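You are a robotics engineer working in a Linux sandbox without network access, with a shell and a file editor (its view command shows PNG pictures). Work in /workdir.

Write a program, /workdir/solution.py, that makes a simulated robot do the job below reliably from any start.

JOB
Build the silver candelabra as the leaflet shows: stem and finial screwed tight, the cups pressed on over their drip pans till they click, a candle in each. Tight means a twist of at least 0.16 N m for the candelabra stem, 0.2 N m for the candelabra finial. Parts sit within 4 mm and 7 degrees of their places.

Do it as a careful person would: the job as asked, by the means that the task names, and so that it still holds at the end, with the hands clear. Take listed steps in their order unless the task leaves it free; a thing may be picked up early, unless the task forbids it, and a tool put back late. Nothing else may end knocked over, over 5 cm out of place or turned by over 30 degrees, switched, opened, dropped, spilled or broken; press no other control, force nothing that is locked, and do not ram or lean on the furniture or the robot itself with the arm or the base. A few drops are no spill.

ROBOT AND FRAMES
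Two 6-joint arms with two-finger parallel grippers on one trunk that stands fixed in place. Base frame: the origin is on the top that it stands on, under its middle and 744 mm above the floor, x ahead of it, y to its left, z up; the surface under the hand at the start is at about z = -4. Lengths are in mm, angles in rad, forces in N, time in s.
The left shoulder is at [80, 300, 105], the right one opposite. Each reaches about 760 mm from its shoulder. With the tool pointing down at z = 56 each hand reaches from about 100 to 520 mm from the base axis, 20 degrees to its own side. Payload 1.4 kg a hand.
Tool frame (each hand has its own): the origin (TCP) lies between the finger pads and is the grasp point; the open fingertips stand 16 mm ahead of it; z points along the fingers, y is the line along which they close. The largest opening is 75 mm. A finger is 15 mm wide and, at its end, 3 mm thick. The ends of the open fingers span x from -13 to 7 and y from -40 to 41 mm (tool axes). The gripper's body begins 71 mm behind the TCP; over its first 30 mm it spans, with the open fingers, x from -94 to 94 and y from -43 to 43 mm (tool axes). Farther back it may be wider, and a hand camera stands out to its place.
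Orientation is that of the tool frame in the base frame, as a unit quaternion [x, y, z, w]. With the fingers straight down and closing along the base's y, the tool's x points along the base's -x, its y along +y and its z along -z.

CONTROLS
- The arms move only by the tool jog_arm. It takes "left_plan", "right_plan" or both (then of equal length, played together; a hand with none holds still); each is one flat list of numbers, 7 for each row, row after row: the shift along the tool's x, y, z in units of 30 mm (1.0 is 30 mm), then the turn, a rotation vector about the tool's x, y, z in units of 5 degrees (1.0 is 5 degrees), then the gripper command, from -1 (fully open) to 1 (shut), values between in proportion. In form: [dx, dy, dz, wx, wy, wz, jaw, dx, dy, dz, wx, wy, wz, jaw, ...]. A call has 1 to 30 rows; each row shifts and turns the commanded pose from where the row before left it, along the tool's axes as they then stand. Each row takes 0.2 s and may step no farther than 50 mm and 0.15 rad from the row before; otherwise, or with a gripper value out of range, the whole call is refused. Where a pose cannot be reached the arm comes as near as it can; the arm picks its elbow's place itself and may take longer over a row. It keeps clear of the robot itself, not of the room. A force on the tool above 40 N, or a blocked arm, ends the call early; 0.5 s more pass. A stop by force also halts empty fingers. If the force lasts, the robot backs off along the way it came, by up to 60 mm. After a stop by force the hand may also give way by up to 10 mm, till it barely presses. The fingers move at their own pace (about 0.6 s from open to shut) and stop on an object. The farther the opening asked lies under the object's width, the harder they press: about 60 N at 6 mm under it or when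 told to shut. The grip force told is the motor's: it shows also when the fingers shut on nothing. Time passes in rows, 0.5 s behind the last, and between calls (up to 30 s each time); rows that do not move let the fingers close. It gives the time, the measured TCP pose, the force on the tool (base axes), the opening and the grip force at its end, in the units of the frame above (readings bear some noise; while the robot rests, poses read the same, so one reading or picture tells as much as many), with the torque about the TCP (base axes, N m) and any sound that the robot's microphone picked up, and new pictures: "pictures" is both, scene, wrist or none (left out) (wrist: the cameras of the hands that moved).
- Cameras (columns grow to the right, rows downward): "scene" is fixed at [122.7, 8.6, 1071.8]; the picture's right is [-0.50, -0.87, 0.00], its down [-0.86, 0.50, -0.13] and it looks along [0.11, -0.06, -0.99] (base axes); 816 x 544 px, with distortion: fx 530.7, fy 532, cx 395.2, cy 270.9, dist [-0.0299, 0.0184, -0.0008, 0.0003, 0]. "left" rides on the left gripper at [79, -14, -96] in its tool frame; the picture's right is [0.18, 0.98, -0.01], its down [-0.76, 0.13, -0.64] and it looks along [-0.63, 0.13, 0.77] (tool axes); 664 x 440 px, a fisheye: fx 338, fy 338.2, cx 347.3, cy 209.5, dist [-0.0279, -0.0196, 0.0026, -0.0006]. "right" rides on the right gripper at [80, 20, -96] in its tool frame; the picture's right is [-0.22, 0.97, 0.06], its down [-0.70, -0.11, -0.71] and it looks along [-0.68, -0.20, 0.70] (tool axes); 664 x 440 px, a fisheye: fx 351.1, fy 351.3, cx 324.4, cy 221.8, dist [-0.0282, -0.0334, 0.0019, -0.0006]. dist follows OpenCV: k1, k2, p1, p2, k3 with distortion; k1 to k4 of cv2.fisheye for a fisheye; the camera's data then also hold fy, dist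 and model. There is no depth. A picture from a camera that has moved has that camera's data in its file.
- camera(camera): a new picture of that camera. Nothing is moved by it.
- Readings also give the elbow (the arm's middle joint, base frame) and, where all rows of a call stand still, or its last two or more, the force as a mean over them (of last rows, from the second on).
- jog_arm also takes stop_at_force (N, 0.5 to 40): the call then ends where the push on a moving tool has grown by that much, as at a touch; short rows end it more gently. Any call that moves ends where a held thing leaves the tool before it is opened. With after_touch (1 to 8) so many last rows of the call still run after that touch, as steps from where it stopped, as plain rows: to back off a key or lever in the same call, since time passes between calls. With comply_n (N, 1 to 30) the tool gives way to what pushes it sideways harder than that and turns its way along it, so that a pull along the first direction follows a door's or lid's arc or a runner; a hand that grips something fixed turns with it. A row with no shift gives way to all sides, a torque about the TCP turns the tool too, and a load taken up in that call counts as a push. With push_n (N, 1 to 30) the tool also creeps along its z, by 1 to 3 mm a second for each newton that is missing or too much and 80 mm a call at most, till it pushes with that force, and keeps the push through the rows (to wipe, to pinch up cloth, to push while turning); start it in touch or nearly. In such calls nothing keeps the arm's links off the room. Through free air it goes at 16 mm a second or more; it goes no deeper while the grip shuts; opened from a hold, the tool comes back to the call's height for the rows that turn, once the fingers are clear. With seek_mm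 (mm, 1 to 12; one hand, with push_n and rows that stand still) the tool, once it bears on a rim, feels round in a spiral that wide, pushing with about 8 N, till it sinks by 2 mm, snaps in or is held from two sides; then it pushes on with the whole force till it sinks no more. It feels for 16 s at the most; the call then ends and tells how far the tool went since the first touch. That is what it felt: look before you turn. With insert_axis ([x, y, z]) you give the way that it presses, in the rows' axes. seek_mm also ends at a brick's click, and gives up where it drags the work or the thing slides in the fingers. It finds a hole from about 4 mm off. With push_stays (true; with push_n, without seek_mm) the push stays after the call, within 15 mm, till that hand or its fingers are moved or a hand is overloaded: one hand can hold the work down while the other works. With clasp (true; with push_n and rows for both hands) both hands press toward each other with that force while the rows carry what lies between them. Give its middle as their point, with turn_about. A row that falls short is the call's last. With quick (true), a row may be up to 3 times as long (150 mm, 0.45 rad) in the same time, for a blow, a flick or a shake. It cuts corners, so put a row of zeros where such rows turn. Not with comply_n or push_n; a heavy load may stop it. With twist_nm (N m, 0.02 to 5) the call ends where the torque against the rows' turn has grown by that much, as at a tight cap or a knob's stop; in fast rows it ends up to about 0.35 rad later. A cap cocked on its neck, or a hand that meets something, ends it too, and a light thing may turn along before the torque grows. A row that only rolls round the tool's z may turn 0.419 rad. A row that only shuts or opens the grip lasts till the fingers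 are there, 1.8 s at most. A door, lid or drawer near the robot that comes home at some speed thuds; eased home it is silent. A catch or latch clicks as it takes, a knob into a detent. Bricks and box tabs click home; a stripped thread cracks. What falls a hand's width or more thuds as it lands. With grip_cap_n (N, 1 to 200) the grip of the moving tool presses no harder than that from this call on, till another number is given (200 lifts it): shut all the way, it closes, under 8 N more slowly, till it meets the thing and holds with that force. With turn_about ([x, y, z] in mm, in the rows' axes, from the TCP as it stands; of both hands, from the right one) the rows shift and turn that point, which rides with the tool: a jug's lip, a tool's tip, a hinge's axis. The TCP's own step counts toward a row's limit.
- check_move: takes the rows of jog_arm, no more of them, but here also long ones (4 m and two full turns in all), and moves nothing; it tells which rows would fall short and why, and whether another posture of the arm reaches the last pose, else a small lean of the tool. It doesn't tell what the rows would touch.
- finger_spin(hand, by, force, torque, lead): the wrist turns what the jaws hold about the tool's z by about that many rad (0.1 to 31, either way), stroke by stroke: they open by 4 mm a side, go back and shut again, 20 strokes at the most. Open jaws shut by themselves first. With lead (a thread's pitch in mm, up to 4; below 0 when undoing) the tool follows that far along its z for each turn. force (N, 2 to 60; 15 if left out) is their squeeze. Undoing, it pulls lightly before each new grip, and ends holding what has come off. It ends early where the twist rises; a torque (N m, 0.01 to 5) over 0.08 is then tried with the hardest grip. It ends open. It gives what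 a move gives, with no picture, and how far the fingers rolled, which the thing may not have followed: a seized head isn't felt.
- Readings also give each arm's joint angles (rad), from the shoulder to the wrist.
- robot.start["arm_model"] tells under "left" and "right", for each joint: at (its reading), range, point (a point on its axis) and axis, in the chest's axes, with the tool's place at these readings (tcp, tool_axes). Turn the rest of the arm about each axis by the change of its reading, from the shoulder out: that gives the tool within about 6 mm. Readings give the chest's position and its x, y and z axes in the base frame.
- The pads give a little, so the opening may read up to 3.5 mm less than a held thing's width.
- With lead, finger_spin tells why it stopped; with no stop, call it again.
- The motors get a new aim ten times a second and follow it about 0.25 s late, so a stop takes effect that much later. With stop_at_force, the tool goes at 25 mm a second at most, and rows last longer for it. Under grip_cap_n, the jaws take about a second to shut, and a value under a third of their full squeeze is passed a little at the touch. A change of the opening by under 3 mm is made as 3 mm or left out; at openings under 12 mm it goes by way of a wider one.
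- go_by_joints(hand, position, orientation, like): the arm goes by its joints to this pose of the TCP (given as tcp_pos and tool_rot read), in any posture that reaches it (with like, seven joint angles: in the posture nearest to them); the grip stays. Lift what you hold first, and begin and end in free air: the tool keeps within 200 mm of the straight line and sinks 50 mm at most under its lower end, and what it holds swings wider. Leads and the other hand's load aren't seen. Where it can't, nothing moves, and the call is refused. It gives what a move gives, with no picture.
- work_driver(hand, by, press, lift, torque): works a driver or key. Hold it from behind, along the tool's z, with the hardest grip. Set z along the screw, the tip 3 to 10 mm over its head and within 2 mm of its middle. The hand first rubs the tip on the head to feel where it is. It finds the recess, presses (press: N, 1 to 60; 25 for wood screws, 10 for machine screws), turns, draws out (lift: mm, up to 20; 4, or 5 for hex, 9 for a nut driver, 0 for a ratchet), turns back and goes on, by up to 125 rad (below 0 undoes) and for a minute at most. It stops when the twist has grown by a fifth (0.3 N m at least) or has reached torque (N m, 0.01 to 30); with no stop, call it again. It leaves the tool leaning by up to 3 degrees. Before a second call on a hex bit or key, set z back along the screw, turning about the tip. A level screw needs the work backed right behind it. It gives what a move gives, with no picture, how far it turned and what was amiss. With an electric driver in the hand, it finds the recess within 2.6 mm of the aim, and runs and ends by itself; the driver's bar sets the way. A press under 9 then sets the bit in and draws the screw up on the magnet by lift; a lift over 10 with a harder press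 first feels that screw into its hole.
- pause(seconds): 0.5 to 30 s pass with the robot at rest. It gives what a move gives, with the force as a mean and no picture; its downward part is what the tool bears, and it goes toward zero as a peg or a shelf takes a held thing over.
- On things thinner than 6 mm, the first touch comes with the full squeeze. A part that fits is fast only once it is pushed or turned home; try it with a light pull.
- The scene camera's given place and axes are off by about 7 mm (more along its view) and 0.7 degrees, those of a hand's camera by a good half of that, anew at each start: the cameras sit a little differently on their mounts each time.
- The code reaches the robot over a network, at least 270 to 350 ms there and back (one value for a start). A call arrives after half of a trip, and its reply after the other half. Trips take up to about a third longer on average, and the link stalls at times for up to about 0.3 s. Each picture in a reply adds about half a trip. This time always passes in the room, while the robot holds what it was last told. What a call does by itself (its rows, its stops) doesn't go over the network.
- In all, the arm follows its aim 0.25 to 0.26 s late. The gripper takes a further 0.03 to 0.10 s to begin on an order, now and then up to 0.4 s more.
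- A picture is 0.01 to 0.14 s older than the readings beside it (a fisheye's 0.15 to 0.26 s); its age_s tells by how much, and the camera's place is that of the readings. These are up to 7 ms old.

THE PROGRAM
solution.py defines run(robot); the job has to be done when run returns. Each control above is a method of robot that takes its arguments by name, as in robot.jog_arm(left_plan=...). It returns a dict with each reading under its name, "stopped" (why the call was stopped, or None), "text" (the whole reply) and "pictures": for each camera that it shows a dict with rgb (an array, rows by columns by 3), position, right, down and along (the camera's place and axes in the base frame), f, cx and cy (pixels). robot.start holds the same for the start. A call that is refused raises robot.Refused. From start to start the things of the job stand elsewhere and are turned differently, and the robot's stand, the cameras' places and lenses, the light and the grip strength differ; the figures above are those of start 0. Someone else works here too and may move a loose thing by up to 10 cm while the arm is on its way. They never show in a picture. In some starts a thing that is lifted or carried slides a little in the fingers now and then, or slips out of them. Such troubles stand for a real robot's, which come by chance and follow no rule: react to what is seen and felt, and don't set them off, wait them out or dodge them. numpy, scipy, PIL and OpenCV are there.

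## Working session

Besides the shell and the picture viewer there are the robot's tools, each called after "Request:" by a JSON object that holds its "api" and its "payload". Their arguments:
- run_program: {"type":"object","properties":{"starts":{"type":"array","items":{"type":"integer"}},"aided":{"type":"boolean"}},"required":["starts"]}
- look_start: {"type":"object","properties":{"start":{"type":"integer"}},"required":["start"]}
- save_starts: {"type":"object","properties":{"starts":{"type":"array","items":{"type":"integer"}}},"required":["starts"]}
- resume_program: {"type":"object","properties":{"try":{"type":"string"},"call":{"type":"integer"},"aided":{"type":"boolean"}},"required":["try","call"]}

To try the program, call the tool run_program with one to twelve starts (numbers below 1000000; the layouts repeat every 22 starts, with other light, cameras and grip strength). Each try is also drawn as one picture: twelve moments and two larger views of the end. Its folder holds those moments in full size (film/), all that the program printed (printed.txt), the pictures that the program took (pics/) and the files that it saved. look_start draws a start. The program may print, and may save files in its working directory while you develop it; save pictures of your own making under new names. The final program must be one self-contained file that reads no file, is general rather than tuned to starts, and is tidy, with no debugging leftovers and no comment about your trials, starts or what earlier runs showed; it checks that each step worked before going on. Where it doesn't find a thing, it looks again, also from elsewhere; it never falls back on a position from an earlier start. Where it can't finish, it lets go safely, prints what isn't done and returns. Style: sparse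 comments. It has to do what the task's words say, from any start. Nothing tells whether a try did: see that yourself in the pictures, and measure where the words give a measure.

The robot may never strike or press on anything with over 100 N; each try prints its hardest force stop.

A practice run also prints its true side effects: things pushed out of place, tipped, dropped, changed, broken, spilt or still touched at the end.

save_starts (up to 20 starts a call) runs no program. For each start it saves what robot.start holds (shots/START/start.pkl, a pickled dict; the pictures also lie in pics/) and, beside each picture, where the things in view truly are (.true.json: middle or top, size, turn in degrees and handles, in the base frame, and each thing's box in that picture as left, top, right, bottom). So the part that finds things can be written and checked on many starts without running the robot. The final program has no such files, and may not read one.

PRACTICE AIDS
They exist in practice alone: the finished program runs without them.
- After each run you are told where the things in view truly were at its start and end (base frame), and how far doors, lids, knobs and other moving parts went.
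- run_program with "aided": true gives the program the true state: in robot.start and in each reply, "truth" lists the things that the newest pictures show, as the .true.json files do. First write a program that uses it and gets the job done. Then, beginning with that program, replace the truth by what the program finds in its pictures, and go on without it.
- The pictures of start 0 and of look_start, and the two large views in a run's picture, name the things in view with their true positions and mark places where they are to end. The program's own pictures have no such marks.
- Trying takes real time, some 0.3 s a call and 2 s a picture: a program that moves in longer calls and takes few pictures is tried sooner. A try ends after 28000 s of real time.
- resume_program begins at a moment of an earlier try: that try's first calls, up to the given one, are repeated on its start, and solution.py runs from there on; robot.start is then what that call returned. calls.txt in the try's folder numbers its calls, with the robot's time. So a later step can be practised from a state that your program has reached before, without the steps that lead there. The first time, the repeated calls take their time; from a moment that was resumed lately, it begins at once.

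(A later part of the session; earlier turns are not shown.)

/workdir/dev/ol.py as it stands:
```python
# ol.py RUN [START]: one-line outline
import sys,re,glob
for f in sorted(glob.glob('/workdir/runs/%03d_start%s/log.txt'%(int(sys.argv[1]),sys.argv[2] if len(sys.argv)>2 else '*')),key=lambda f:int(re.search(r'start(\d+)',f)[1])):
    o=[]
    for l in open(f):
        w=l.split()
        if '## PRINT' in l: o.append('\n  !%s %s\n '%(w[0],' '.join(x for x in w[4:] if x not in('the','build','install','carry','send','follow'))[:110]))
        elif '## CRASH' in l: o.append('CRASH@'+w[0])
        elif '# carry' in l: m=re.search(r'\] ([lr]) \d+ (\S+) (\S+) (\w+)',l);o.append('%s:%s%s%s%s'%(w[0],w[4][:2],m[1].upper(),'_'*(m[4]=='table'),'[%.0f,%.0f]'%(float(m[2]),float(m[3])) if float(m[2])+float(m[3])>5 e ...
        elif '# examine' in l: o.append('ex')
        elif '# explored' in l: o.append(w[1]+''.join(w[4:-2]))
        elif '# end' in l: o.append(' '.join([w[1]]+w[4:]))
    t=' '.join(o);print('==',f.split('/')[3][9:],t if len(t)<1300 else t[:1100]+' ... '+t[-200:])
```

```bash
cd /workdir && cat src/80_joining.py
```

```text
# ---------------------------------------------------------------- putting parts together

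# For each kind: where it sits on its host, how deep it goes in, how far above its place
# it comes to rest by itself, the height of its lower end, and whether that end is a peg.
JOINTS = {"stem": ((0, 0, 34), 13.5, 5.5, 0, False),
          "hub": ((0, 0, 85), 18.7, 0, 0, False),
          "finial": ((0, 0, 22), 12.5, 7.5, 0, False),
          "arm": ((SOCKET_RADIUS, 0, 22), 19.8, 0, -19.8, True),
          "pan": ((ARM_SPAN, 0, 23.5), 16.2, 0, 0, False),
          "cup": ((ARM_SPAN, 0, 25.8), 13.9, 2, 0, False),
          "candle": ((0, 0, 20), 18, 0, 0, True)}
HOVER, PITCH = 22.0, 1.25
TIGHT = {"stem": 0.16, "finial": 0.2}

# The shut fingers wedged into a cup: their lean, and where their lowest corner then is.
CORNER = np.array([7.5, 0, 16])
POKES = np.array([frame(about(2, turn * DEG)) @ frame(about(1, -lean * DEG) @ FLIP, (aside, 0, height)) @ frame(p=-CORNER)
                  for lean, aside, height in ((27, -5, 24), (35, -4, 27), (42, -3, 29), (50, -1, 30), (60, 1, 32), (70, 3, 34))
                  for turn in range(0, 360, 10)])


class Seat:
    def __init__(self, kind, host, turn=0.0):
        place, self.depth, self.proud, end, self.peg = JOINTS[kind]
        self.kind, self.host, self.tip = kind, host, end * UP
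        self.offset, self.catch = frame(about(2, turn)) @ frame(p=place), min(3.5, (self.depth - self.proud) / 2)

    @property
    def pose(self):
        return self.host.pose @ self.offset

    @property
    def mouth(self):
        return apply(self.pose, self.tip + self.depth * UP)

    @property
    def lift(self):
        """Where the part waits before it goes in; the arms keep away from the finial."""
        return self.pose[:3, :3] @ [8 * (self.kind == "arm"), 0, self.depth + HOVER + 12 * (self.kind == "hub")]

    def ghost(self):
        part = Part(self.kind, self.pose)
        part.seat, part.placed = self, True
        return part

    def miss(self, pose):
        """Where the part's lower end is, seen from where it belongs."""
        return apply(inv(self.pose) @ pose, self.tip) - self.tip


class Fitter(Hands):
    turned_back = 0.0

    def hidden(self, arm, seat, tools):
        """The cost of tool poses whose camera does not see the joint well."""
        cameras = (tools @ arm.mount).reshape(-1, 4, 4)
        eyes, others = cameras[:, :3, 3] + seat.depth * UP, [p for p in self.built() if p.top > seat.mouth[2] + 8]
        line = seat.mouth + (eyes - seat.mouth)[:, None] * np.linspace(0.08, 0.8, 12)[:, None]
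        gap = self.room.distance(line, 10, [p for p in others if p is not seat.host]).min(1)
        return (np.clip((6 - gap) / 3, 0, 3) + 3 * np.maximum(-unit(eyes - seat.mouth)[:, 2] - 0.1, 0)).reshape(tools.shape[:-2])

    def anchor(self, views, seat, doubt=1.0, others=()):
        """Corrects where the views' hands are thought to be by where they see the seat. Returns the views that see it."""
        built, seeing = self.built(), []
        near = [p for p in built if p is seat.host or p.shape.distance(apply(inv(p.pose), [seat.mouth]))[0] < 20]
        middle, yaw = built[0].pose[:3, 3], 2.5 * DEG * (len(built) > 4)
        for view in views[::-1]:
            axes = between(UP, unit(seat.mouth - view.eye))
            for group, shift in ((built, 3 * doubt), (near, 1.5)):
                hiding = [*others, *(p.body for p in built if p not in group)]
                free = np.c_[freedom([shift, shift, shift / 2], 0.3, axes), yaw * np.r_[np.cross(UP, seat.mouth - middle), UP]]
                change, score = fit([view], [p.body for p in group], np.eye(4), free, hiding, seat.mouth, thin=1 + len(group) // 4)
                if score > 0.12:
                    seen = apply(change, seat.mouth)
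                    if yaw and abs(heading(change[:, 0])) > 1.5 * DEG:
                        self.shift_all(turned(np.eye(4), about(2, heading(change[:, 0])), middle))
                    view.pose, yaw = shifted(view.pose, seat.mouth - seen), 0
                    view.arm.correct(seat.mouth - seen)
            if score > 0.14:
                seeing.insert(0, view)
        return seeing

    def shift_all(self, change):
        self.turned_back += heading(change[:, 0])
        for part in self.built():
            part.pose = change @ part.pose

    def refit(self, views, free):
        """Finds the whole candelabra again after it may have shifted."""
        built = self.built()
        change, score = fit(views, [p.body for p in built], np.eye(4), free, centre=built[0].pose[:3, 3])
        self.shift_all(change)
        return score

    def watch(self, arm, seat):
        """Brings the other hand's camera to where it sees the joint from the side."""
        helper, focus = arm.other, seat.mouth
        tool = seat.pose @ frame(p=seat.depth * UP) @ inv(arm.hold)
        own = unit(apply(tool, arm.mount[:3, 3]) - focus)
        seated = seat.pose @ inv(arm.hold)
        arm.next_postures = [q for q in arm.inverse(np.array([seated, seated @ BACK])) if play(q) > -0.5]

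        def rate(eyes):
            way = unit(eyes - focus)
            return norm(eyes - focus) / 150 + 4 * (way @ own) ** 4 + 4 * (way[:, 2] - 0.5) ** 2

        Q, eyes, cost = (a[:60] for a in self.room.viewpoints(helper, focus, rate))
        if not len(Q):
            return None
        points = np.vstack([apply(tool @ arm.hold, arm.part.shape.sparse), apply(seat.host.pose, seat.host.shape.sparse)])
        weights = np.exp(-norm(points - focus) / 20)
        bodies = [*hand_bodies(tool, arm.opening), (Balls(*arm_balls(arm, arm.joints())), np.eye(4)),
                  *(p.body for p in self.built() if p is not seat.host)]
        hidden = [np.average(concealed(points, eye, bodies + hand_bodies(helper.forward(q), helper.opening), 3),
                             weights=weights) for q, eye in zip(Q, eyes)]
        for k in np.argsort(cost + 8 * np.array(hidden))[:3]:
            with contextlib.suppress(Failed):
                self.move(helper, Q[k])
                return helper

    def gauge(self, arm, helper, seat, doubt=1.0):
        """Measures the held part against its seat."""
        views = [self.look(a) for a in (arm, helper) if a]
        seeing = self.anchor(views, seat, doubt, [(arm.part.shape, arm.pose() @ arm.hold)])
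        if not seeing:
            raise Lost(seat.host, seat.host.centre)
        self.find_hold(arm, views if views[-1] in seeing else views[:1], doubt)

    def engage(self, arm, helper, seat, tried):
        """Lands the part tilted a little short of the mouth and slides it till its edge catches."""
        def tool(aside, height, leaning):
            where = seat.tip + aside + (seat.depth + height) * UP
            lean = rotation(np.cross(UP, way) * (7 if seat.peg else -7) * DEG * leaning)
            return seat.pose @ frame(lean, where) @ frame(p=-seat.tip) @ inv(arm.hold)

        def tip():
            return apply(arm.hold, seat.tip)

        def here():
            return seat.miss(arm.pose() @ arm.hold) - seat.depth * UP

        def go(path, push):
            arm.follow(arm.towards(path, tip()), push, tip(), rest=1)

        ways = []
        for turn in (-45, 45, 0, -90, 90) if seat.kind == "arm" else range(0, 360, 45):
            way = about(2, turn * DEG)[:, 0]
            Q = arm.inverse(np.array([tool(-3 * way, 4, 1), tool(4 * way, -5, 1)]))
            cost = strain(Q).max()
            if cost < 99:
                cost += crowding(self.room.clearance(arm, Q, arm.opening, self.built()).min() - 0.5)
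            ways.append((cost + sum(1 + way @ old for old in tried) + len(ways) / 100, way))
        way = min(ways, key=first)[1]
        tried.append(way)

        for height in (24, 3.5) if seat.kind == "hub" and len(tried) == 1 else (3.5,):
            start = tool(-2.5 * way * (seat.kind != "hub"), height, 1)
            path = arm.line(start, 5, point=tip())
            arm.follow(path)
            arm.learn(path[-1])
            arm.trim(start, tip(), (2, 2, 2, 3, 3, 3), 2)
        self.gauge(arm, helper, seat, 0.6)
        arm.trim(tool(-2.5 * way, 3, 1), tip())
        self.report(arm, seat, "start")
        for depth in (2, 4, 6):
            go([tool(-2.5 * way, h, 1) for h in np.linspace(here()[2], -depth, 5)[1:]], [0, 0, 0.5, 1.2])
            if here()[2] < 0.7:
                break
        self.report(arm, seat, "landed")
        for steps in ((-2.5, -1.5, -0.5, 0.5, 1.5), (2.5, 3.5), (4.5, 5.5), (6.5, 7.5)):
            if here()[2] < -3.5 or here() @ way > 1 + len(tried) / 2:
                break
            go([tool(s * way, 1 - depth, 1) for s in steps], 1.8)
            self.report(arm, seat, "slid")
        aside, height = here() * [1, 1, 0], here()[2]
        aside *= min(1, 3 / norm(aside))
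        go([tool(aside + 2 * (1 - t) * way, height - 1 - 3 * t, 1 - t) for t in np.linspace(0, 1, 7)[1:]], 2)
        self.report(arm, seat, "upright")
        if here()[2] < -min(2.8, seat.catch) and norm(here()[:2]) < 9:
            return True
        arm.follow(arm.line(tool(here() * [1, 1, 0], 6, 0), 4), rest=0)
        return False

    def sink(self, arm, seat, push=3.0):
        """Pushes the engaged part down, rocking it where it sticks. Returns how high it stays."""
        rocking, tip = 0, apply(arm.hold, seat.tip)
        for _ in range(12):
            before = seat.miss(arm.pose() @ arm.hold)
            t = np.linspace(0, 1, 13 if rocking else 5)[1:, None]
            circle = np.c_[np.cos(3 * np.pi * t), np.sin(3 * np.pi * t), 0 * t] * np.minimum(1, 5 * t * (1 - t) * 1.5)
            step = np.clip(before[2] - seat.proud + 1, 1, 3 if rocking else 7)
            poses = frame(rotation(circle * rocking * 2 * DEG), seat.tip + before - step * t * UP) @ frame(p=-seat.tip)
            arm.follow(arm.towards(seat.pose @ poses @ inv(arm.hold), tip), push + rocking, tip, 1)
            self.report(arm, seat, f"sink {rocking}")
            height = seat.miss(arm.pose() @ arm.hold)[2]
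            if height < before[2] - 1.2:
                rocking = 0
            elif height < seat.proud + 1.5 or rocking == 2:
                break
            else:
                rocking += 1
            if height < -4:
                break
        return height

    def clicked(self):
        """Tells if there has been a click since the last asking."""
        sounds = "".join(arm.sounds for arm in self.arms)
        for arm in self.arms:
            arm.sounds = ""
        return "snap" in sounds or "click" in sounds

    def insert(self, arm, seat):
        """Brings the held part to its seat, puts it in and lets go."""
        part, tried = arm.part, []
        arm.correct(-arm.correction)
        if self.turn_for(arm, seat.pose, seat.lift, functools.partial(self.hidden, arm, seat)) > 25:
            raise Failed(f"the {part.kind} sits badly in the fingers")
        self.reach(arm, shifted(seat.pose, seat.lift) @ inv(arm.hold))
        helper = self.watch(arm, seat)
        self.clicked()
        self.gauge(arm, helper, seat)
        for _ in range(6):
            if not self.engage(arm, helper, seat, tried):
                continue
            self.sink(arm, seat)
            self.gauge(arm, helper, seat)
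            self.report(arm, seat, "seen")
            miss = seat.miss(part.pose)
            if norm(miss[:2]) < 6 and -5 < miss[2] < seat.depth - seat.catch:
                break
            arm.follow(arm.line(shifted(arm.pose(), (seat.depth + 6 - miss[2]) * UP), 4))
        else:
            raise Failed(f"the {part.kind} does not go in")
        if miss[2] > seat.proud + 2.5:
            self.sink(arm, seat, 5)
        part.fast = part.kind == "cup" and self.clicked()
        self.let_go(arm)
        self.check_seat(part, seat, [self.look(a) for a in (arm, helper) if a])

    def check_seat(self, part, seat, views):
        """Sees how the part has come to sit."""
        part.placed, part.pose = False, seat.pose @ frame(p=(not part.fast) * seat.proud * UP)
        views = self.anchor(views, seat, 1, [part.body]) or views
        part.pose, score = fit(views, *part.body, freedom([0.7, 0.7, 3], [2.5, 2.5, 3]), self.neighbours(part), seat.tip)
        if score < 0.7 * PLAIN[part.kind]:
            raise Lost(part, part.centre)
        miss, askew = seat.miss(part.pose), tilt(inv(seat.pose) @ part.pose)
        if not part.fast and (norm(miss[:2]) > 3 or miss[2] > seat.proud + 3 or askew > (6 + seat.proud) * DEG):
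            raise Failed(f"the {part.kind} does not sit right")
        part.placed, part.seat = True, seat

    def grip_for_turning(self, part):
        """The arm, the grasp and the widest range of headings through which it can turn the part."""
        grasps, options = GRASPS[part.kind], []
        for arm, k in itertools.product(self.arms, range(grasps.proper.sum())):
            turns = heading(part.centre - arm.base) - np.arange(-180, 180, 5) * DEG
            tools = frame(about(2, turns), part.seat.pose[:3, 3] + 3 * UP) @ grasps.poses[k, 0]
            Q = arm.inverse(tools)
            good = strain(Q) < 0.6
            if good.any():
                good[good] = self.room.clearance(arm, Q[good], grasps.width[k] + 14) > 1
            for run, in ndimage.find_objects(ndimage.label(good)[0]):
                span = np.arange(run.start, run.stop)[max(0, (run.stop - run.start - 36) // 2):][:36]
                if len(span) > 5 and strain(arm.inverse(tools[span[len(span) // 2]] @ BACK)) < 3:
                    options.append((len(span) - 4 * grasps.cost[k], arm, k, turns[span[:-1]]))
        if not options:
            raise Stuck(f"no hand can turn the {part.kind}")
        return max(options, key=first)[1:]

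    def approach(self, arm, tool, seat):
        """Brings the empty hand to a pose near the seat, and finds the seat from there."""
        self.park(arm.other)
        self.reach(arm, tool)
        if not self.anchor([self.look(arm)], seat):
            raise Lost(seat.host, seat.host.centre)

    def screw(self, part):
        """Turns the part stroke by stroke till it is snug, then slowly till the twist is enough."""
        arm, k, turns = self.grip_for_turning(part)
        grasps, seat, half = GRASPS[part.kind], part.seat, len(turns) // 2
        height, now, snug, twists = np.clip(seat.miss(part.pose)[2], 0, 8), turns[half], False, []

        def tool(turn):
            return frame(about(2, turn), seat.pose[:3, 3] + height * UP) @ grasps.poses[k, 0]

        def swing(start, end, push=0.0, rest=0, **options):
            arm.follow(arm.rows_through(arm.inverse(tool(np.linspace(start, end, 14)))), push, rest=rest, **options)

        arm.jaw = grasps.width[k] + 14
        self.approach(arm, tool(now) @ BACK, seat)
        arm.follow(arm.line(tool(now), 10), rest=0)
        for _ in range(int(10 * 2 * np.pi / np.ptp(turns))):
            stroke = turns[max(0, half - 4):half + 5] if snug else turns
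            swing(now, stroke[0])
            arm.settle()
            arm.grip(0, 200)
            if abs(arm.opening - grasps.width[k]) > 4:
                self.let_go(arm, grasps.width[k] + 20)
                raise Lost(part, part.centre)
            if snug:
                felt = [0]
                for start, end in zip(stroke, stroke[1:]):
                    if np.mean(felt[-2:]) < 0.42:
                        swing(start, end, rest=1)
                        felt.append(arm.torque[2])
                twists.append(np.max(np.add(felt[1:], felt[:-1])) / 2)
                snug = twists[-1] > 0.15
                self.report(arm, seat, f"felt {felt}")
            else:
                try:
                    swing(turns[0], turns[-1], 1.5, twist_nm=0.2)
                    snug = arm.torque[2] > 0.25
                except Failed:
                    snug = "torque" in (arm.reply["stopped"] or "")
            now = turns[np.argmin(norm(arm.inverse(tool(turns)) - arm.joints()))]
            self.report(arm, seat, f"stroke {(stroke[0] - now) / DEG:.0f}")
            height = max(0, height - (stroke[0] - now) / (2 * np.pi) * PITCH) * (not snug)
            arm.grip(grasps.width[k] + 14)
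            if not arm.aim_known:
                arm.settle()
            part.fast = bool(twists) and twists[-1] > max(TIGHT[part.kind] + 0.06, 0.44 - 0.06 * len(twists))
            if part.fast:
                break
        swing(now, turns[half])
        arm.follow(arm.line(tool(turns[half]) @ BACK, 10))
        part.pose, view = seat.pose, self.look(arm)
        self.refit([view], freedom([3, 3, 0], [0, 0, 10 * (part.kind == "finial")]))
        self.check_seat(part, seat, [view])
        part.fast &= seat.miss(part.pose)[2] < 2
        if not part.fast:
            raise Failed(f"the {part.kind} is not tight")
        part.pose, self.turned_back = seat.pose, 0.0

    def poke_for(self, cup):
        """The arm and the tool's pose in the cup that are best for pressing it down."""
        options = []
        for arm in self.arms:
            costs = hold_costs(self.room, arm, cup, cup.seat.pose, 45 * UP, holds=POKES[None])[0]
            costs += cup.presses * self.room.rng.random(len(POKES)) + ((tilt(POKES) / DEG - 138) / 15) ** 2
            for k in np.argsort(costs)[:min(40, (costs < np.inf).sum())]:
                aim = arm.aim_for(arm.inverse(cup.seat.pose @ POKES[k]), np.zeros(6), 34, CORNER)
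                unfit = play(aim) < 0 or not np.abs(arm.inverse(arm.forward(aim)) - aim).max() < 1e-3
                options.append((costs[k] + crowding(elbow_room(arm, aim[None], 0)[0]) + 5 * unfit, arm, POKES[k]))
        if not options:
            raise Stuck("no hand can press the cup")
        return min(options, key=first)[1:]

    def press(self, cup):
        """Puts the shut fingers into the cup and pushes ever harder till it clicks."""
        (arm, poke), seat = self.poke_for(cup), cup.seat

        def tool(height):
            return shifted(seat.pose @ poke, height * UP)

        def push(*forces):
            arm.drive = np.zeros(6)
            arm.follow([arm.joints()] * len(forces), forces, CORNER)
            self.report(arm, seat, f"press {forces[-1]} {difference(tool(0), arm.pose(), CORNER)[:3]}")

        self.approach(arm, tool(45), seat)
        arm.grip(0, 25)
        over = tool(45 - apply(poke, CORNER)[2])
        arm.follow(arm.line(over, 6))
        self.anchor([self.look(arm)], seat, 0.6)
        arm.trim(over, CORNER, (1.2, 1.2, 3, 4, 4, 4), 4)
        self.clicked()
        try:
            arm.follow(arm.line(tool(-3), 3))
            for force in range(6, 35, 4):
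                if not cup.fast and norm(difference(tool(0), arm.pose(), CORNER)[:3]) < 8 + force / 2:
                    push(force - 3, force - 1, force)
                    cup.fast = self.clicked()
        finally:
            push(*np.linspace(0.7, 0, 4) * np.clip(arm.force[2], 0, 30))
            arm.follow(arm.line(tool(40), 6))
        cup.fast, cup.presses = cup.fast or self.clicked(), cup.presses + 1
        self.check_seat(cup, seat, [self.look(arm)])
        if not cup.fast:
            raise Failed("the cup has not clicked")
```

```bash
cd /workdir && cat src/90_planning.py; cat dev/hook.py; cat dev/xr.py
```

```text
# ---------------------------------------------------------------- planning

HOSTS = {"stem": "foot", "hub": "stem", "finial": "hub", "arm": "hub", "pan": "arm", "cup": "arm", "candle": "cup"}
STAGE = {kind: k for k, kind in enumerate(["foot", *HOSTS])}
STEADY = {"arm": [80, -80], "cup": [0, 77], "pan": [0], "candle": [0]}
DETOUR = 3.0


def seats_for(kind, parts, hub_turn=0.0):
    """The seats for that kind, each with the part that sits in it."""
    turns = np.arange(4) * np.pi / 2 if kind == "arm" else [hub_turn * (kind == "hub")]
    seats = [Seat(kind, host, turn) for host in parts if host.placed and host.kind == HOSTS[kind] for turn in turns]
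    return [(seat, next((p for p in parts if p.kind == kind and norm(seat.miss(p.pose) * [1, 1, 0.4]) < 14), None)) for seat in seats]


def steady(kind):
    """Some of the poses in which a part can be left lying or standing."""
    poses = resting(kind)[0]
    angles = np.round(np.arctan2(poses[:, 2, 1], poses[:, 2, 2]) / DEG)
    return np.vstack([poses[angles == a][::max(1, (angles == a).sum() // 12)] for a in STEADY.get(kind, RESTS[kind])])


class Stops:
    """Poses to set a part down in on its way. Their costs are rough till they come into question."""

    def __init__(self, room, part, poses, fees, wanted):
        self.room, self.part, self.poses, self.fees, self.wanted = room, part, poses, fees, wanted
        self.costs, self.exact = None, np.zeros(len(poses), bool)

    def cost(self, pose, roughly):
        return np.float32([hold_costs(self.room, arm, self.part, pose, 30 * UP, self.wanted, roughly=roughly).min(-1) for arm in self.room.arms])

    def best(self, source, goal):
        """The cost by way of the best stop, its pose, and the cost of each hold there."""
        if self.costs is None:
            self.costs = np.array([self.cost(pose, True) for pose in self.poses])
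        while True:
            there, onward = ((self.costs + end[:, self.wanted]).min((1, 2)) for end in (source, goal))
            total = there + np.minimum(onward, HOPELESS) + self.fees
            k = total.argmin()
            if self.exact[k]:
                costs = np.full(source.shape, np.inf)
                costs[:, self.wanted] = self.costs[k]
                return total[k], self.poses[k], costs
            self.costs[k], self.exact[k] = self.cost(self.poses[k], False), True


class Builder(Fitter):
    def __init__(self, robot):
        super().__init__(robot)
        self.grudges, self.hub_turn = {kind: np.zeros((2, len(g.cost))) for kind, g in GRASPS.items()}, 0.0

    def looking_ahead(self, kind):
        """The room as it will be once all parts of that kind are on."""
        parts = self.built()
        for stage in list(HOSTS)[:STAGE[kind]]:
            parts += [seat.ghost() for seat, sitter in seats_for(stage, parts, self.hub_turn) if sitter is None]
        return self.room.imagining(parts + [p for p in self.room.parts if STAGE[p.kind] > STAGE[kind] and not p.placed])

    def pick_costs(self, part):
        grasps = GRASPS[part.kind]
        costs = np.array([hold_costs(self.room, arm, part, part.pose, lift_for(part) * UP) for arm in self.arms])
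        return costs + (np.where(grasps.proper, 0.3, 1) * grasps.cost + self.grudges[part.kind])[..., None]

    def seat_costs(self, seat, part):
        grasps = GRASPS[seat.kind]
        costs = np.full((2, len(grasps.cost)), np.inf)
        for arm, row in zip(self.arms, costs):
            cost = hold_costs(self.room, arm, part, seat.pose, seat.lift, grasps.proper, margin=0.09)
            cost[cost < np.inf] += self.hidden(arm, seat, seat.pose @ grasps.poses[grasps.proper][cost < np.inf])
            row[grasps.proper] = (cost + cost ** 2 / 4).min(-1)
        return costs + 0.7 * grasps.cost

    def outlook(self, hub_turn):
        """How hard the seats will be to reach with the hub turned like that."""
        self.hub_turn, total = hub_turn, 0
        for kind in ("hub", "arm", "pan", "candle"):
            with self.looking_ahead(kind):
                total += sum(min(self.seat_costs(p.seat, p).min(), HOPELESS) for p in self.built() if p.kind == kind)
        return total

    def free_poses(self, part):
        """Poses in which the part can rest on a free spot of the table, and a fee for each."""
        room, spots = self.room, table_grid(STEP, 0)[..., :2]
        taken = footprint([p for p in room.parts + room.fixtures if p is not part], 2) | ~grown(self.ground.top, -50)
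        away = norm(spots - self.built()[0].centre[:2])
        taken |= np.kron(room.heights > 0, np.ones((4, 4), bool)) | (away < 95)
        space, reaches = ndimage.distance_transform_edt(~taken) * STEP, [norm(spots - arm.base[:2]) for arm in self.arms]
        fee = (np.maximum(part.shape.radius + 45 - space, 0) / 25) ** 2 + np.maximum(100 - spots[..., 0], 0) / 40 + away / 600
        rests, poses, fees = steady(part.kind), [], []
        for reach in reaches * 3 + [np.maximum(*reaches)] * 3:
            cell = np.unravel_index(np.argmin(fee + ((reach - 340) / 130) ** 2), fee.shape)
            poses += list(shifted(rests, [*spots[cell], room.table]))
            fees += [DETOUR + fee[cell]] * len(rests)
            fee[norm(spots - spots[cell]) < 70] += 20
        return poses, np.array(fees)

    def stops(self, part, ends):
        wanted = np.unique([np.argsort(end, axis=1)[:, :40] for end in ends])
        return Stops(self.room, part, *self.free_poses(part), wanted)

    def carry(self, part, picks, place, costs):
        """Takes the part to a seat or to a pose on the table."""
        grasps = GRASPS[part.kind]
        total = picks + costs[..., None]
        if total.min() == np.inf:
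            raise Stuck(f"no hand can move the {part.kind}")
        side, *grasp = np.unravel_index(total.argmin(), total.shape)
        alike = np.exp(-4 * ((grasps.poses[:, 0] - grasps.poses[grasp[0], 0])[:, :3, :3] ** 2).sum((1, 2)))
        self.grudges[part.kind][side] += 0.3 + alike
        self.pick(self.arms[side], part, tuple(grasp))
        if isinstance(place, Seat):
            self.insert(self.arms[side], place)
        else:
            self.set_down(self.arms[side], place)
        self.grudges[part.kind][:] = 0

    def set_down(self, arm, pose=None):
        arm.correct(-arm.correction)
        if pose is None or self.turn_for(arm, pose) > 15:
            poses, fees = self.free_poses(arm.part)
            best = np.argsort([self.turn_for(arm, pose, roughly=True) for pose in poses] + fees)[:20]
            pose = poses[min(best, key=lambda k: self.turn_for(arm, poses[k]) + fees[k])]
            self.turn_for(arm, pose)
        self.put_down(arm, pose)

    def set_aside(self, part, picks):
        source, proper = picks.min(-1), np.where([GRASPS[part.kind].proper] * 2, GRASPS[part.kind].cost, np.inf)
        self.carry(part, picks, *self.stops(part, [source, proper]).best(source, proper)[1:])

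    def make_room(self, kind):
        """Moves a part away that would be hard to get at under the growing candelabra. Tells if it did."""
        for part in self.room.parts:
            if not part.placed and STAGE[part.kind] >= STAGE[kind] + (NEEDED[kind] == 1) and norm(part.centre - self.built()[0].centre) < 260:
                with self.looking_ahead(part.kind):
                    later = self.pick_costs(part).min()
                if later > 4 + 4 * part.moves ** 2 and (picks := self.pick_costs(part)).min() < min(later - 3, 8):
                    self.set_aside(part, picks)
                    return True
        return False

    def unblock(self, part, cost):
        """Moves a neighbour away that keeps the hand from the part. Tells if it did."""
        near = [p for p in self.room.parts if p is not part and not p.placed and norm(p.centre - part.centre) < 220]
        near, options = sorted(near, key=lambda p: norm(p.centre - part.centre) - p.top)[:5], []
        for group in [*itertools.combinations(near, 1), *itertools.combinations(near, 2)]:
            with self.room.imagining([p for p in self.room.parts if p not in group]):
                options.append((self.pick_costs(part).min() + DETOUR * len(group), group))
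        for total, group in sorted(options, key=first)[:4]:
            picks, other = min(((self.pick_costs(p), p) for p in group), key=lambda o: o[0].min())
            if total + picks.min() < min(cost, 60) - 4 * other.moves ** 2:
                self.set_aside(other, picks)
                return True
        return False

    def next_move(self, kind):
        """The first step of the easiest way to seat all parts of that kind: a part, its next place, the costs there."""
        seats, sitters = zip(*seats_for(kind, self.room.parts, self.hub_turn))
        sources = {p: self.pick_costs(p).min(-1) for p in self.room.parts if p.kind == kind and not p.placed}
        every, others = frozenset(range(len(seats))), [p for p in self.room.parts if p.kind != kind]

        @functools.cache
        def goal(k, filled):
            with self.room.imagining(others + [seats[j].ghost() for j in filled]):
                return self.seat_costs(seats[k], seats[k].ghost())

        @functools.cache
        def way(part, k, filled):
            source, end = sources[part], goal(k, filled)
            direct = ((source + end).min(), seats[k], end)
            if direct[0] <= DETOUR + source.min() + end.min():
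                return direct
            cost, *stop = stops.best(source, end)
            return min(direct, (cost + 2 * part.moves ** 2, *stop), key=first)

        @functools.cache
        def plan(loose, filled, may_shift):
            options = []
            for k in every - filled if loose else ():
                for part in {sitters[k]} & loose or loose:
                    cost, *place = way(part, k, filled)
                    rest = plan(loose - {part}, filled | {k}, True)[0]
                    options.append((min(cost, 999) * (1 + len(loose) / 50) + rest, part, *place))
                # A lying arm can be put in from one side only, so it may have to go by way of another socket.
                for j in filled if may_shift and kind == "arm" and sitters[k] not in loose else ():
                    if not self.resting_on(sitters[j]):
                        cost = DETOUR + 1 + (goal(j, filled - {j}) + goal(k, filled - {j})).min()
                        rest = plan(loose, filled - {j} | {k}, False)[0]
                        options.append((cost + rest, sitters[j], seats[k], goal(k, filled - {j})))
            return min(options, key=first, default=(0,))

        taken = frozenset(k for k in every if sitters[k] and sitters[k].placed)
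        ends = [*sources.values(), *(goal(k, filled - {k}) for k in every for filled in (taken, every))]
        stops = self.stops(next(iter(sources)), ends)
        return plan(frozenset(sources), taken, True)[1:]

    def install(self, kind):
        part, place, costs = self.next_move(kind)
        picks = self.pick_costs(part)
        if not (part.placed or part.examined) and (picks.min() > 2 or part.merit < 1.15):
            self.examine(part)
        elif picks.min() < 4 or not self.unblock(part, picks.min()):
            self.carry(part, picks, place, costs)

    def resting_on(self, host):
        direct = [p for p in self.built() if p.seat and p.seat.host is host]
        return direct + [p for part in direct for p in self.resting_on(part)]

    def inspect(self):
        """Finds the candelabra again, and gives up the parts that are no longer on it."""
        built = self.built()
        views = self.peek(np.mean([p.centre for p in built], 0), 3, 260, 0.6)
        if self.refit(views, freedom([4, 4, 0.5], [0, 0, 6 * (len(built) > 2)])) < 0.15:
            foot, away = built[0], norm(table_grid(STEP, 0)[..., :2] - built[0].centre[:2])
            views += self.peek(foot.centre, 3, 300)
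            for found in sum(Chart(self.ground, views).search({"foot": 1}, self.room.fixtures, np.float32(away > 190)), [])[:1]:
                self.shift_all(frame(p=(found.centre - foot.centre) * [1, 1, 0]))
            self.refit(views, freedom([2, 2, 0.5], [0, 0, 20 * (len(built) > 2)]))
        for part in built[1:]:
            if fit(views, *part.body, freedom(1.5, 1.5), self.neighbours(part))[1] < 0.6 * PLAIN[part.kind]:
                self.room.parts = [p for p in self.room.parts if p not in [part, *self.resting_on(part)]]

    def next_kind(self):
        return next((kind for kind in HOSTS if sum(p.kind == kind for p in self.built()) < NEEDED[kind]), None)

    def slack(self, next_kind):
        """A part that sits but is not fast. If the top has turned back, the finial tightens both threads again."""
        for part in self.built():
            if part.kind in ("stem", "finial", "cup") and not part.fast and part.presses < 3:
                return part
            if part.kind == "finial" and next_kind in ("arm", "pan") and self.turned_back > 12 * DEG:
                return part

    def recover(self, trouble):
        if isinstance(trouble, Lost) and not trouble.part.placed and trouble.part in self.room.parts:
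            self.room.parts.remove(trouble.part)
        for arm in self.arms:
            if not arm.aim_known:
                arm.settle()
            if arm.part is None and self.room.clearance(arm, arm.joints()[None], arm.opening)[0] < 2:
                with contextlib.suppress(Failed):
                    self.let_go(arm)
        for arm in self.arms:
            if arm.part is not None:
                self.park(arm.other)
                with contextlib.suppress(Failed):
                    arm.follow(arm.line(shifted(arm.pose(), 25 * UP), 6))
                self.set_down(arm)
        if not isinstance(trouble, Lost) or trouble.part.placed or trouble.where[2] > self.room.table + 70:
            self.inspect()
        if any(self.missing().values()):
            self.find_again(trouble.where if isinstance(trouble, Lost) else self.built()[0].centre)

    def build(self):
        self.explore()
        if self.missing()["foot"]:
            raise Stuck("the foot is not to be found")
        trouble, failures = None, 0
        for _ in range(150):
            try:
                if trouble:
                    self.recover(trouble)
                trouble, kind = None, self.next_kind()
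                slack = self.slack(kind)
                if kind in ("stem", "hub") and not slack:
                    self.hub_turn = min(np.arange(6) * np.pi / 12, key=self.outlook)
                if slack:
                    (self.press if slack.kind == "cup" else self.screw)(slack)
                elif kind is None:
                    self.inspect()
                    if self.next_kind() is None:
                        return
                elif all(p.placed for p in self.room.parts if p.kind == kind):
                    failures += 8
                    raise Failed(f"a {kind} is not to be found")
                elif not self.make_room(kind):
                    self.install(kind)
            except Failed as error:
                print(error)
                trouble, failures = error, failures + 1
            if failures > 30:
                break
        raise Stuck("too much has gone wrong")

    def withdraw(self):
        for arm in self.arms:
            with contextlib.suppress(Failed):
                if arm.part is not None:
                    self.set_down(arm)
        for arm in self.arms:
            with contextlib.suppress(Failed):
                self.park(arm)


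def run(robot):
    builder = Builder(robot)
    try:
        builder.build()
        print("The candelabra is built.")
    except (Stuck, Failed, robot.Refused) as error:
        done = [p.kind for p in builder.built() if p.fast or p.kind not in ("stem", "finial", "cup")]
        left = [f"{count - done.count(kind)} {kind}" for kind, count in NEEDED.items() if done.count(kind) < count]
        print(f"Stopped, as {error}. Not done: {', '.join(left)}.")
    builder.withdraw()


import pickle,time,os,sys,traceback,zlib,resource
np.set_printoptions(precision=1,suppress=True,linewidth=200)
def overlay(v,bodies,n=330,others=()):
    P,T,w=visible_edges(v,bodies,[*others,*v.clutter]);A=np.vstack([apply(p,s.sparse) for s,p in bodies]);P0=(A.min(0)+A.max(0))/2
    z=unit(P0-v.eye);x=unit(np.cross(v.pose[:3,1],z));y=np.cross(z,x);Dd=norm(P0-v.eye)
    pr=lambda Q:np.c_[Q@x,Q@y]*(Dd/(Q@z))[:,None]
    half=np.abs(pr(A-v.eye)).max()*1.15
    g=np.linspace(-half,half,n);uv=v.project(P0+g[None,:,None]*x+g[:,None,None]*y).astype(np.float32)
    im=cv2.remap(np.ascontiguousarray(v.rgb[...,::-1]),uv[...,0],uv[...,1],cv2.INTER_CUBIC)
    for a,b in zip((pr(P-v.eye)/half+1)/2*(n-1),w): cv2.circle(im,tuple(np.round(a*8).astype(int).tolist()),5,(0,0,255) if b==1 else (0,200,0),-1,cv2.LINE_AA,3)
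    return im
class Spy:
    n=0;t0=time.time();truth=[];now=0;busy=0;fails=0
    def __init__(s,robot): s.r=robot;s.start=dict(robot.start);s.Refused=robot.Refused
    def __getattr__(s,name):
        def f(**k):
            t=time.time()
            try: r=getattr(s.r,name)(**k)
            except s.Refused as e: note('!! refused',name,str(e)[:140]);raise
            Spy.n+=1;Spy.busy+=time.time()-t;Spy.now=r.get('time',Spy.now)
            if r.get('pictures'): Spy.truth=r.get('truth') or []
            ex={a:b for a,b in r.items() if not a.startswith(('left_','right_','chest')) and a not in('text','time','pictures','truth','taken','arm_model') and 'joints allow' not in a and b}
            if ex: note('!!',str(ex)[:160])
            return r
        return f
def note(*a):
    with open('log.txt','a') as f: __import__('builtins').print('%d t%.0f'%(Spy.n,Spy.now),*a,file=f)
def print(*a): Spy.fails+=1;__import__('builtins').print(*a) if not isinstance(a[0],Exception) else 0;note('## PRINT',*a,*([f.name for f in traceback.extract_tb(a[0].__traceback__) if len(f.name)>1] if isinstance(a[0],Exception) else []))
NAME={'foot':'foot','stem':'a stem','hub':'hub','finial':'finial','arm':'a arm','pan':'drip pan','cup':' cup','candle':'red candle'}
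def say(kind,near):
    T=[t for t in Spy.truth if NAME[kind] in t['name']]
    if T: t=min(T,key=lambda t:norm(t['centre']-near));note('   T',t['name'],t['centre'],'yaw',t['yaw'],'tilt',t['tilt'],'d',t['centre']-near)
def state(a,tag=''): note(a.name[0],tag,a.pose()[:3,3],'lag',(a.aim-a.reading)/DEG,'F',a.force,(a.torque*100).round().astype(int),'o',a.opening)
_fit=fit
def fit(views,group,pose,free,others=(),*a,**k):
    T,s=_fit(views,group,pose,free,others,*a,**k);by=sys._getframe(1).f_code.co_name
    if by not in('merit','fit_trays','evidence','attempt'):
        g=[(group,np.eye(4))] if isinstance(group,Shape) else group;nm=[n for n in SHAPES if SHAPES[n] is g[-1][0]][0] if isinstance(group,Shape) else 'host%d'%len(g)
        c=a[0] if a else apply(g[-1][1],g[-1][0].centre);note('  ',by,''.join(v.arm.name[0] for v in views),nm,'%.2f'%s,apply(T,c)-apply(pose,c),rotvec(T[:3,:3]@pose[:3,:3].T)/DEG)
        for v in views: cv2.imwrite('f%04d_%s_%s.jpg'%(v.n,by,nm),overlay(v,[(sh,T@o) for sh,o in g],others=others))
    return T,s
def wrapm(cls,name,before=None,after=None):
    f=getattr(cls,name)
    def g(*a,**k):
        if before: before(*a,**k)
        r=f(*a,**k)
        if after: after(r,*a,**k)
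        return r
    setattr(cls,name,g)
def _looked(v,self,arm):
    v.n=Spy.n
    pickle.dump(dict(pic=dict(arm.reply['pictures'][arm.name],rgb=cv2.imencode('.png',v.rgb[...,::-1])[1]),tool=arm.pose(),mount=arm.mount,opening=arm.opening,hold=arm.hold,held=arm.part and arm.part.kind,arm=arm.name,q=arm.joints(),offset=arm.offset,q2=arm.other.joints(),o2=arm.other.opening,truth=Spy.truth,parts=[(p.kind,p.pose,p.placed) for p in self.room.parts]),open('v%04d.pkl'%Spy.n,'wb'))
wrapm(Eyes,'look',after=_looked)
_fh=Hands.find_hold
def find_hold(s,arm,views,*a):
    h=arm.hold;_fh(s,arm,views,*a);p=arm.part;o=[b.body for b in s.built()];d=difference(h,arm.hold,apply(inv(h),8*UP))
    note('   hold',''.join(v.arm.name[0] for v in views),p.kind,'%.2f'%evidence(views,*p.body,o),d[:3],d[3:]/DEG)
    for v in views: cv2.imwrite('f%04d_hold_%s.jpg'%(v.n,p.kind),overlay(v,[p.body],others=o))
Hands.find_hold=find_hold
def save(B,pending=None):
    class P(pickle.Pickler):
        def persistent_id(s,o):
            if isinstance(o,Spy): return 'robot',
            if isinstance(o,type) and globals().get(o.__name__) is o: return 'class',o.__name__
            if isinstance(o,Shape): return next((('shape',n) for n in SHAPES if SHAPES[n] is o),('mat',(o.box[1]-2).tolist()))
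            if isinstance(o,dict) and 'pictures' in o: return 'reply',{k:v for k,v in o.items() if k!='pictures'}
            if isinstance(o,np.ndarray) and o.nbytes>2e5:
                n='a%08x.npz'%zlib.crc32(o.tobytes())
                if not os.path.exists(n): np.savez_compressed(n,o)
                return 'array',n
    P(open('s%04d.pkl'%Spy.n,'wb')).dump((B,pending))
def restore(robot,path):
    class U(pickle.Unpickler):
        def persistent_load(s,p):
            k=p[0]
            return robot if k=='robot' else globals()[p[1]] if k=='class' else SHAPES[p[1]] if k=='shape' else p[1] if k=='reply' else np.load(os.path.dirname(path)+'/'+p[1])['arr_0'] if k=='array' else Shape(slab(2*p[1][0],-p[1][1],p[1][1],0,6))
    B,pending=U(open(path,'rb')).load();B.grudges={k:np.zeros((2,len(g.cost))) for k,g in GRASPS.items()}
    return B,pending
_send=Arm.send
def send(self,aims,rest=2,**o):
    try: _send(self,aims,rest,**o)
    finally:
        with open('sends.pkl','ab') as f: pickle.dump(dict(n=Spy.n,t=Spy.now,h=self.name,aim=self.aim,read=self.reading,q=self.joints(),F=self.force,M=self.torque,o=self.opening,jaw=self.jaw,g=self.reply[self.name+'_grasp_force'],rows=len(aims),rest=rest,held=self.part and self.part.kind,by=sys._getframe(2).f_code.co_name),f)
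Arm.send=send
_settle=Arm.settle
def settle(self):
    a=self.reading;_settle(self);d=(self.reading-a)/DEG
    if np.abs(d).max()>2.5: note('settle moved',d,'lag',(self.aim-self.reading)/DEG)
Arm.settle=settle
def report(self,arm,seat,t):
    if arm.part is None:
        state(arm,t)
        if 'press' in t and SEE:
            arm.robot.camera(camera='scene');note('   S',*['%s%s %d'%(x['name'][-4:],np.array(x['centre']).astype(int),x['tilt']) for x in Spy.truth if 'hub' in x['name'] or 'foot' in x['name'] or norm(x['centre']-seat.mouth)<60])
        return
    p=arm.pose()@arm.hold;note('  ',t,seat.miss(p),'tilt',rotvec(seat.pose[:3,:3].T@p[:3,:3])/DEG,'F',arm.force)
Fitter.report=report
def _carry(s,part,picks,place,costs):
    t=picks+costs[...,None];a,k,j=np.unravel_index(t.argmin(),t.shape);G=GRASPS[part.kind];seat=isinstance(place,Seat)
    note('# carry',part.kind,part.centre.round(),'lr'[a],k,'%.1f %.1f'%(picks[a,k,j],costs[a,k]),'seat' if seat else 'table',(place.pose if seat else place)[:3,3].round(),'lean %.0f'%(180-tilt(G.poses[k,0])/DEG))
wrapm(Builder,'carry',_carry)
wrapm(Builder,'next_kind',save)
wrapm(Hands,'pick',after=lambda r,s,arm,part,g:(note('   picked',arm.width),say(part.kind,part.centre)))
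wrapm(Fitter,'insert',lambda s,arm,seat:(save(s,('insert',arm,seat)),note('   insert')))
wrapm(Fitter,'gauge',after=lambda r,s,arm,*a:say(arm.part.kind,arm.part.centre))
wrapm(Fitter,'check_seat',lambda s,part,seat,v:say(part.kind,apply(seat.pose,part.shape.centre)),lambda r,s,part,seat,v:note('# seated',part.kind,seat.miss(part.pose),'%.1f'%(tilt(inv(seat.pose)@part.pose)/DEG),part.fast))
wrapm(Builder,'recover',lambda s,t:note('# recover'))
wrapm(Eyes,'examine',lambda s,p:note('# examine',p.kind,p.centre,'%.2f'%p.merit))
wrapm(Eyes,'peek',after=lambda r,s,p,*a:note('   peek',p,[v.n for v in r]))
wrapm(Chart,'search',after=lambda r,s,*a:note('   search',*['%s%s%.1f'%(p.kind[:3],p.centre[:2].round().astype(int),p.merit) for p in r[0] if len(r[0])<6],'|',*['%s%s%.1f'%(p.kind[:3],p.centre[:2].round().astype(int),p.merit) for p in r[1]][:5]))
wrapm(Eyes,'explore',after=lambda r,s:note('# explored',{k:v for k,v in s.missing().items() if v},'table %.1f'%s.room.table))
RESUME=STOP=SEE=None
_run=run
def run(robot):
    robot=Spy(robot)
    if STOP: wrapm(Builder,'next_kind',after=lambda r,s:STOP(r,s) and (_ for _ in ()).throw(SystemExit))
    if RESUME:
        B,pending=restore(robot,'/workdir/runs/'+RESUME);Spy.n=int(RESUME[-8:-4]);Builder.explore=lambda s:None;Builder.__init__=lambda s,r:s.__dict__.update(B.__dict__);_nk=Builder.next_kind
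        def nk(s): Builder.next_kind=_nk;getattr(s,pending[0])(*pending[1:]);return s.next_kind()
        if pending: Builder.next_kind=nk
    try: _run(robot)
    except SystemExit: pass
    except Exception: note('## CRASH',traceback.format_exc()[-900:])
    note('# end real %.0f busy %.0f cpu %.0f mem %d'%(time.time()-Spy.t0,Spy.busy,time.process_time(),resource.getrusage(0).ru_maxrss/1000))
STOP=lambda k,B:Spy.fails>=7 or Spy.now>4200
```

```bash
cd /workdir && cat dev/lg.sh; python3 dev/ol.py 032 22 | cut -c1-150 | head -80
```

```text
# lg.sh RUN START FROM TO [grep -v pattern]
awk -v a=$3 -v b=$4 '$1>=a && $1<=b' /workdir/runs/$(printf %03d $1)_start$2*/log.txt | sed -E 's/ t[0-9]+ +/ /; s/ +/ /g; s/\[ /[/g; s/ \]/]/g; s/\.([] ])/\1/g; s/candelabra //; s/\.0,/,/g' | grep -Ev "${5:-zzz}" | cut -c1-130
== 22 t225{} 103:stL 196:huR ex 241:fiL_ 258:fiR 
  !537 finial is not tight screw
  575:arL[2,4] 609:arL 
  !622 arm is gone insert reach move check_hold
  651:arL ex 695:arL_ 711:arR 760:arL 
  !848 arm does not go in insert
  874:arL 911:paL 943:paR 977:paL 1016:paR ex 1064:cuR 
  !1118 cup has not clicked press
  
  !1150 cup has not clicked press
  
  !1184 cup has not clicked press
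  1196:cuR 
  !1253 cup has not clicked press
  t2811 real 3973 busy 3453 cpu 296 mem 372
```

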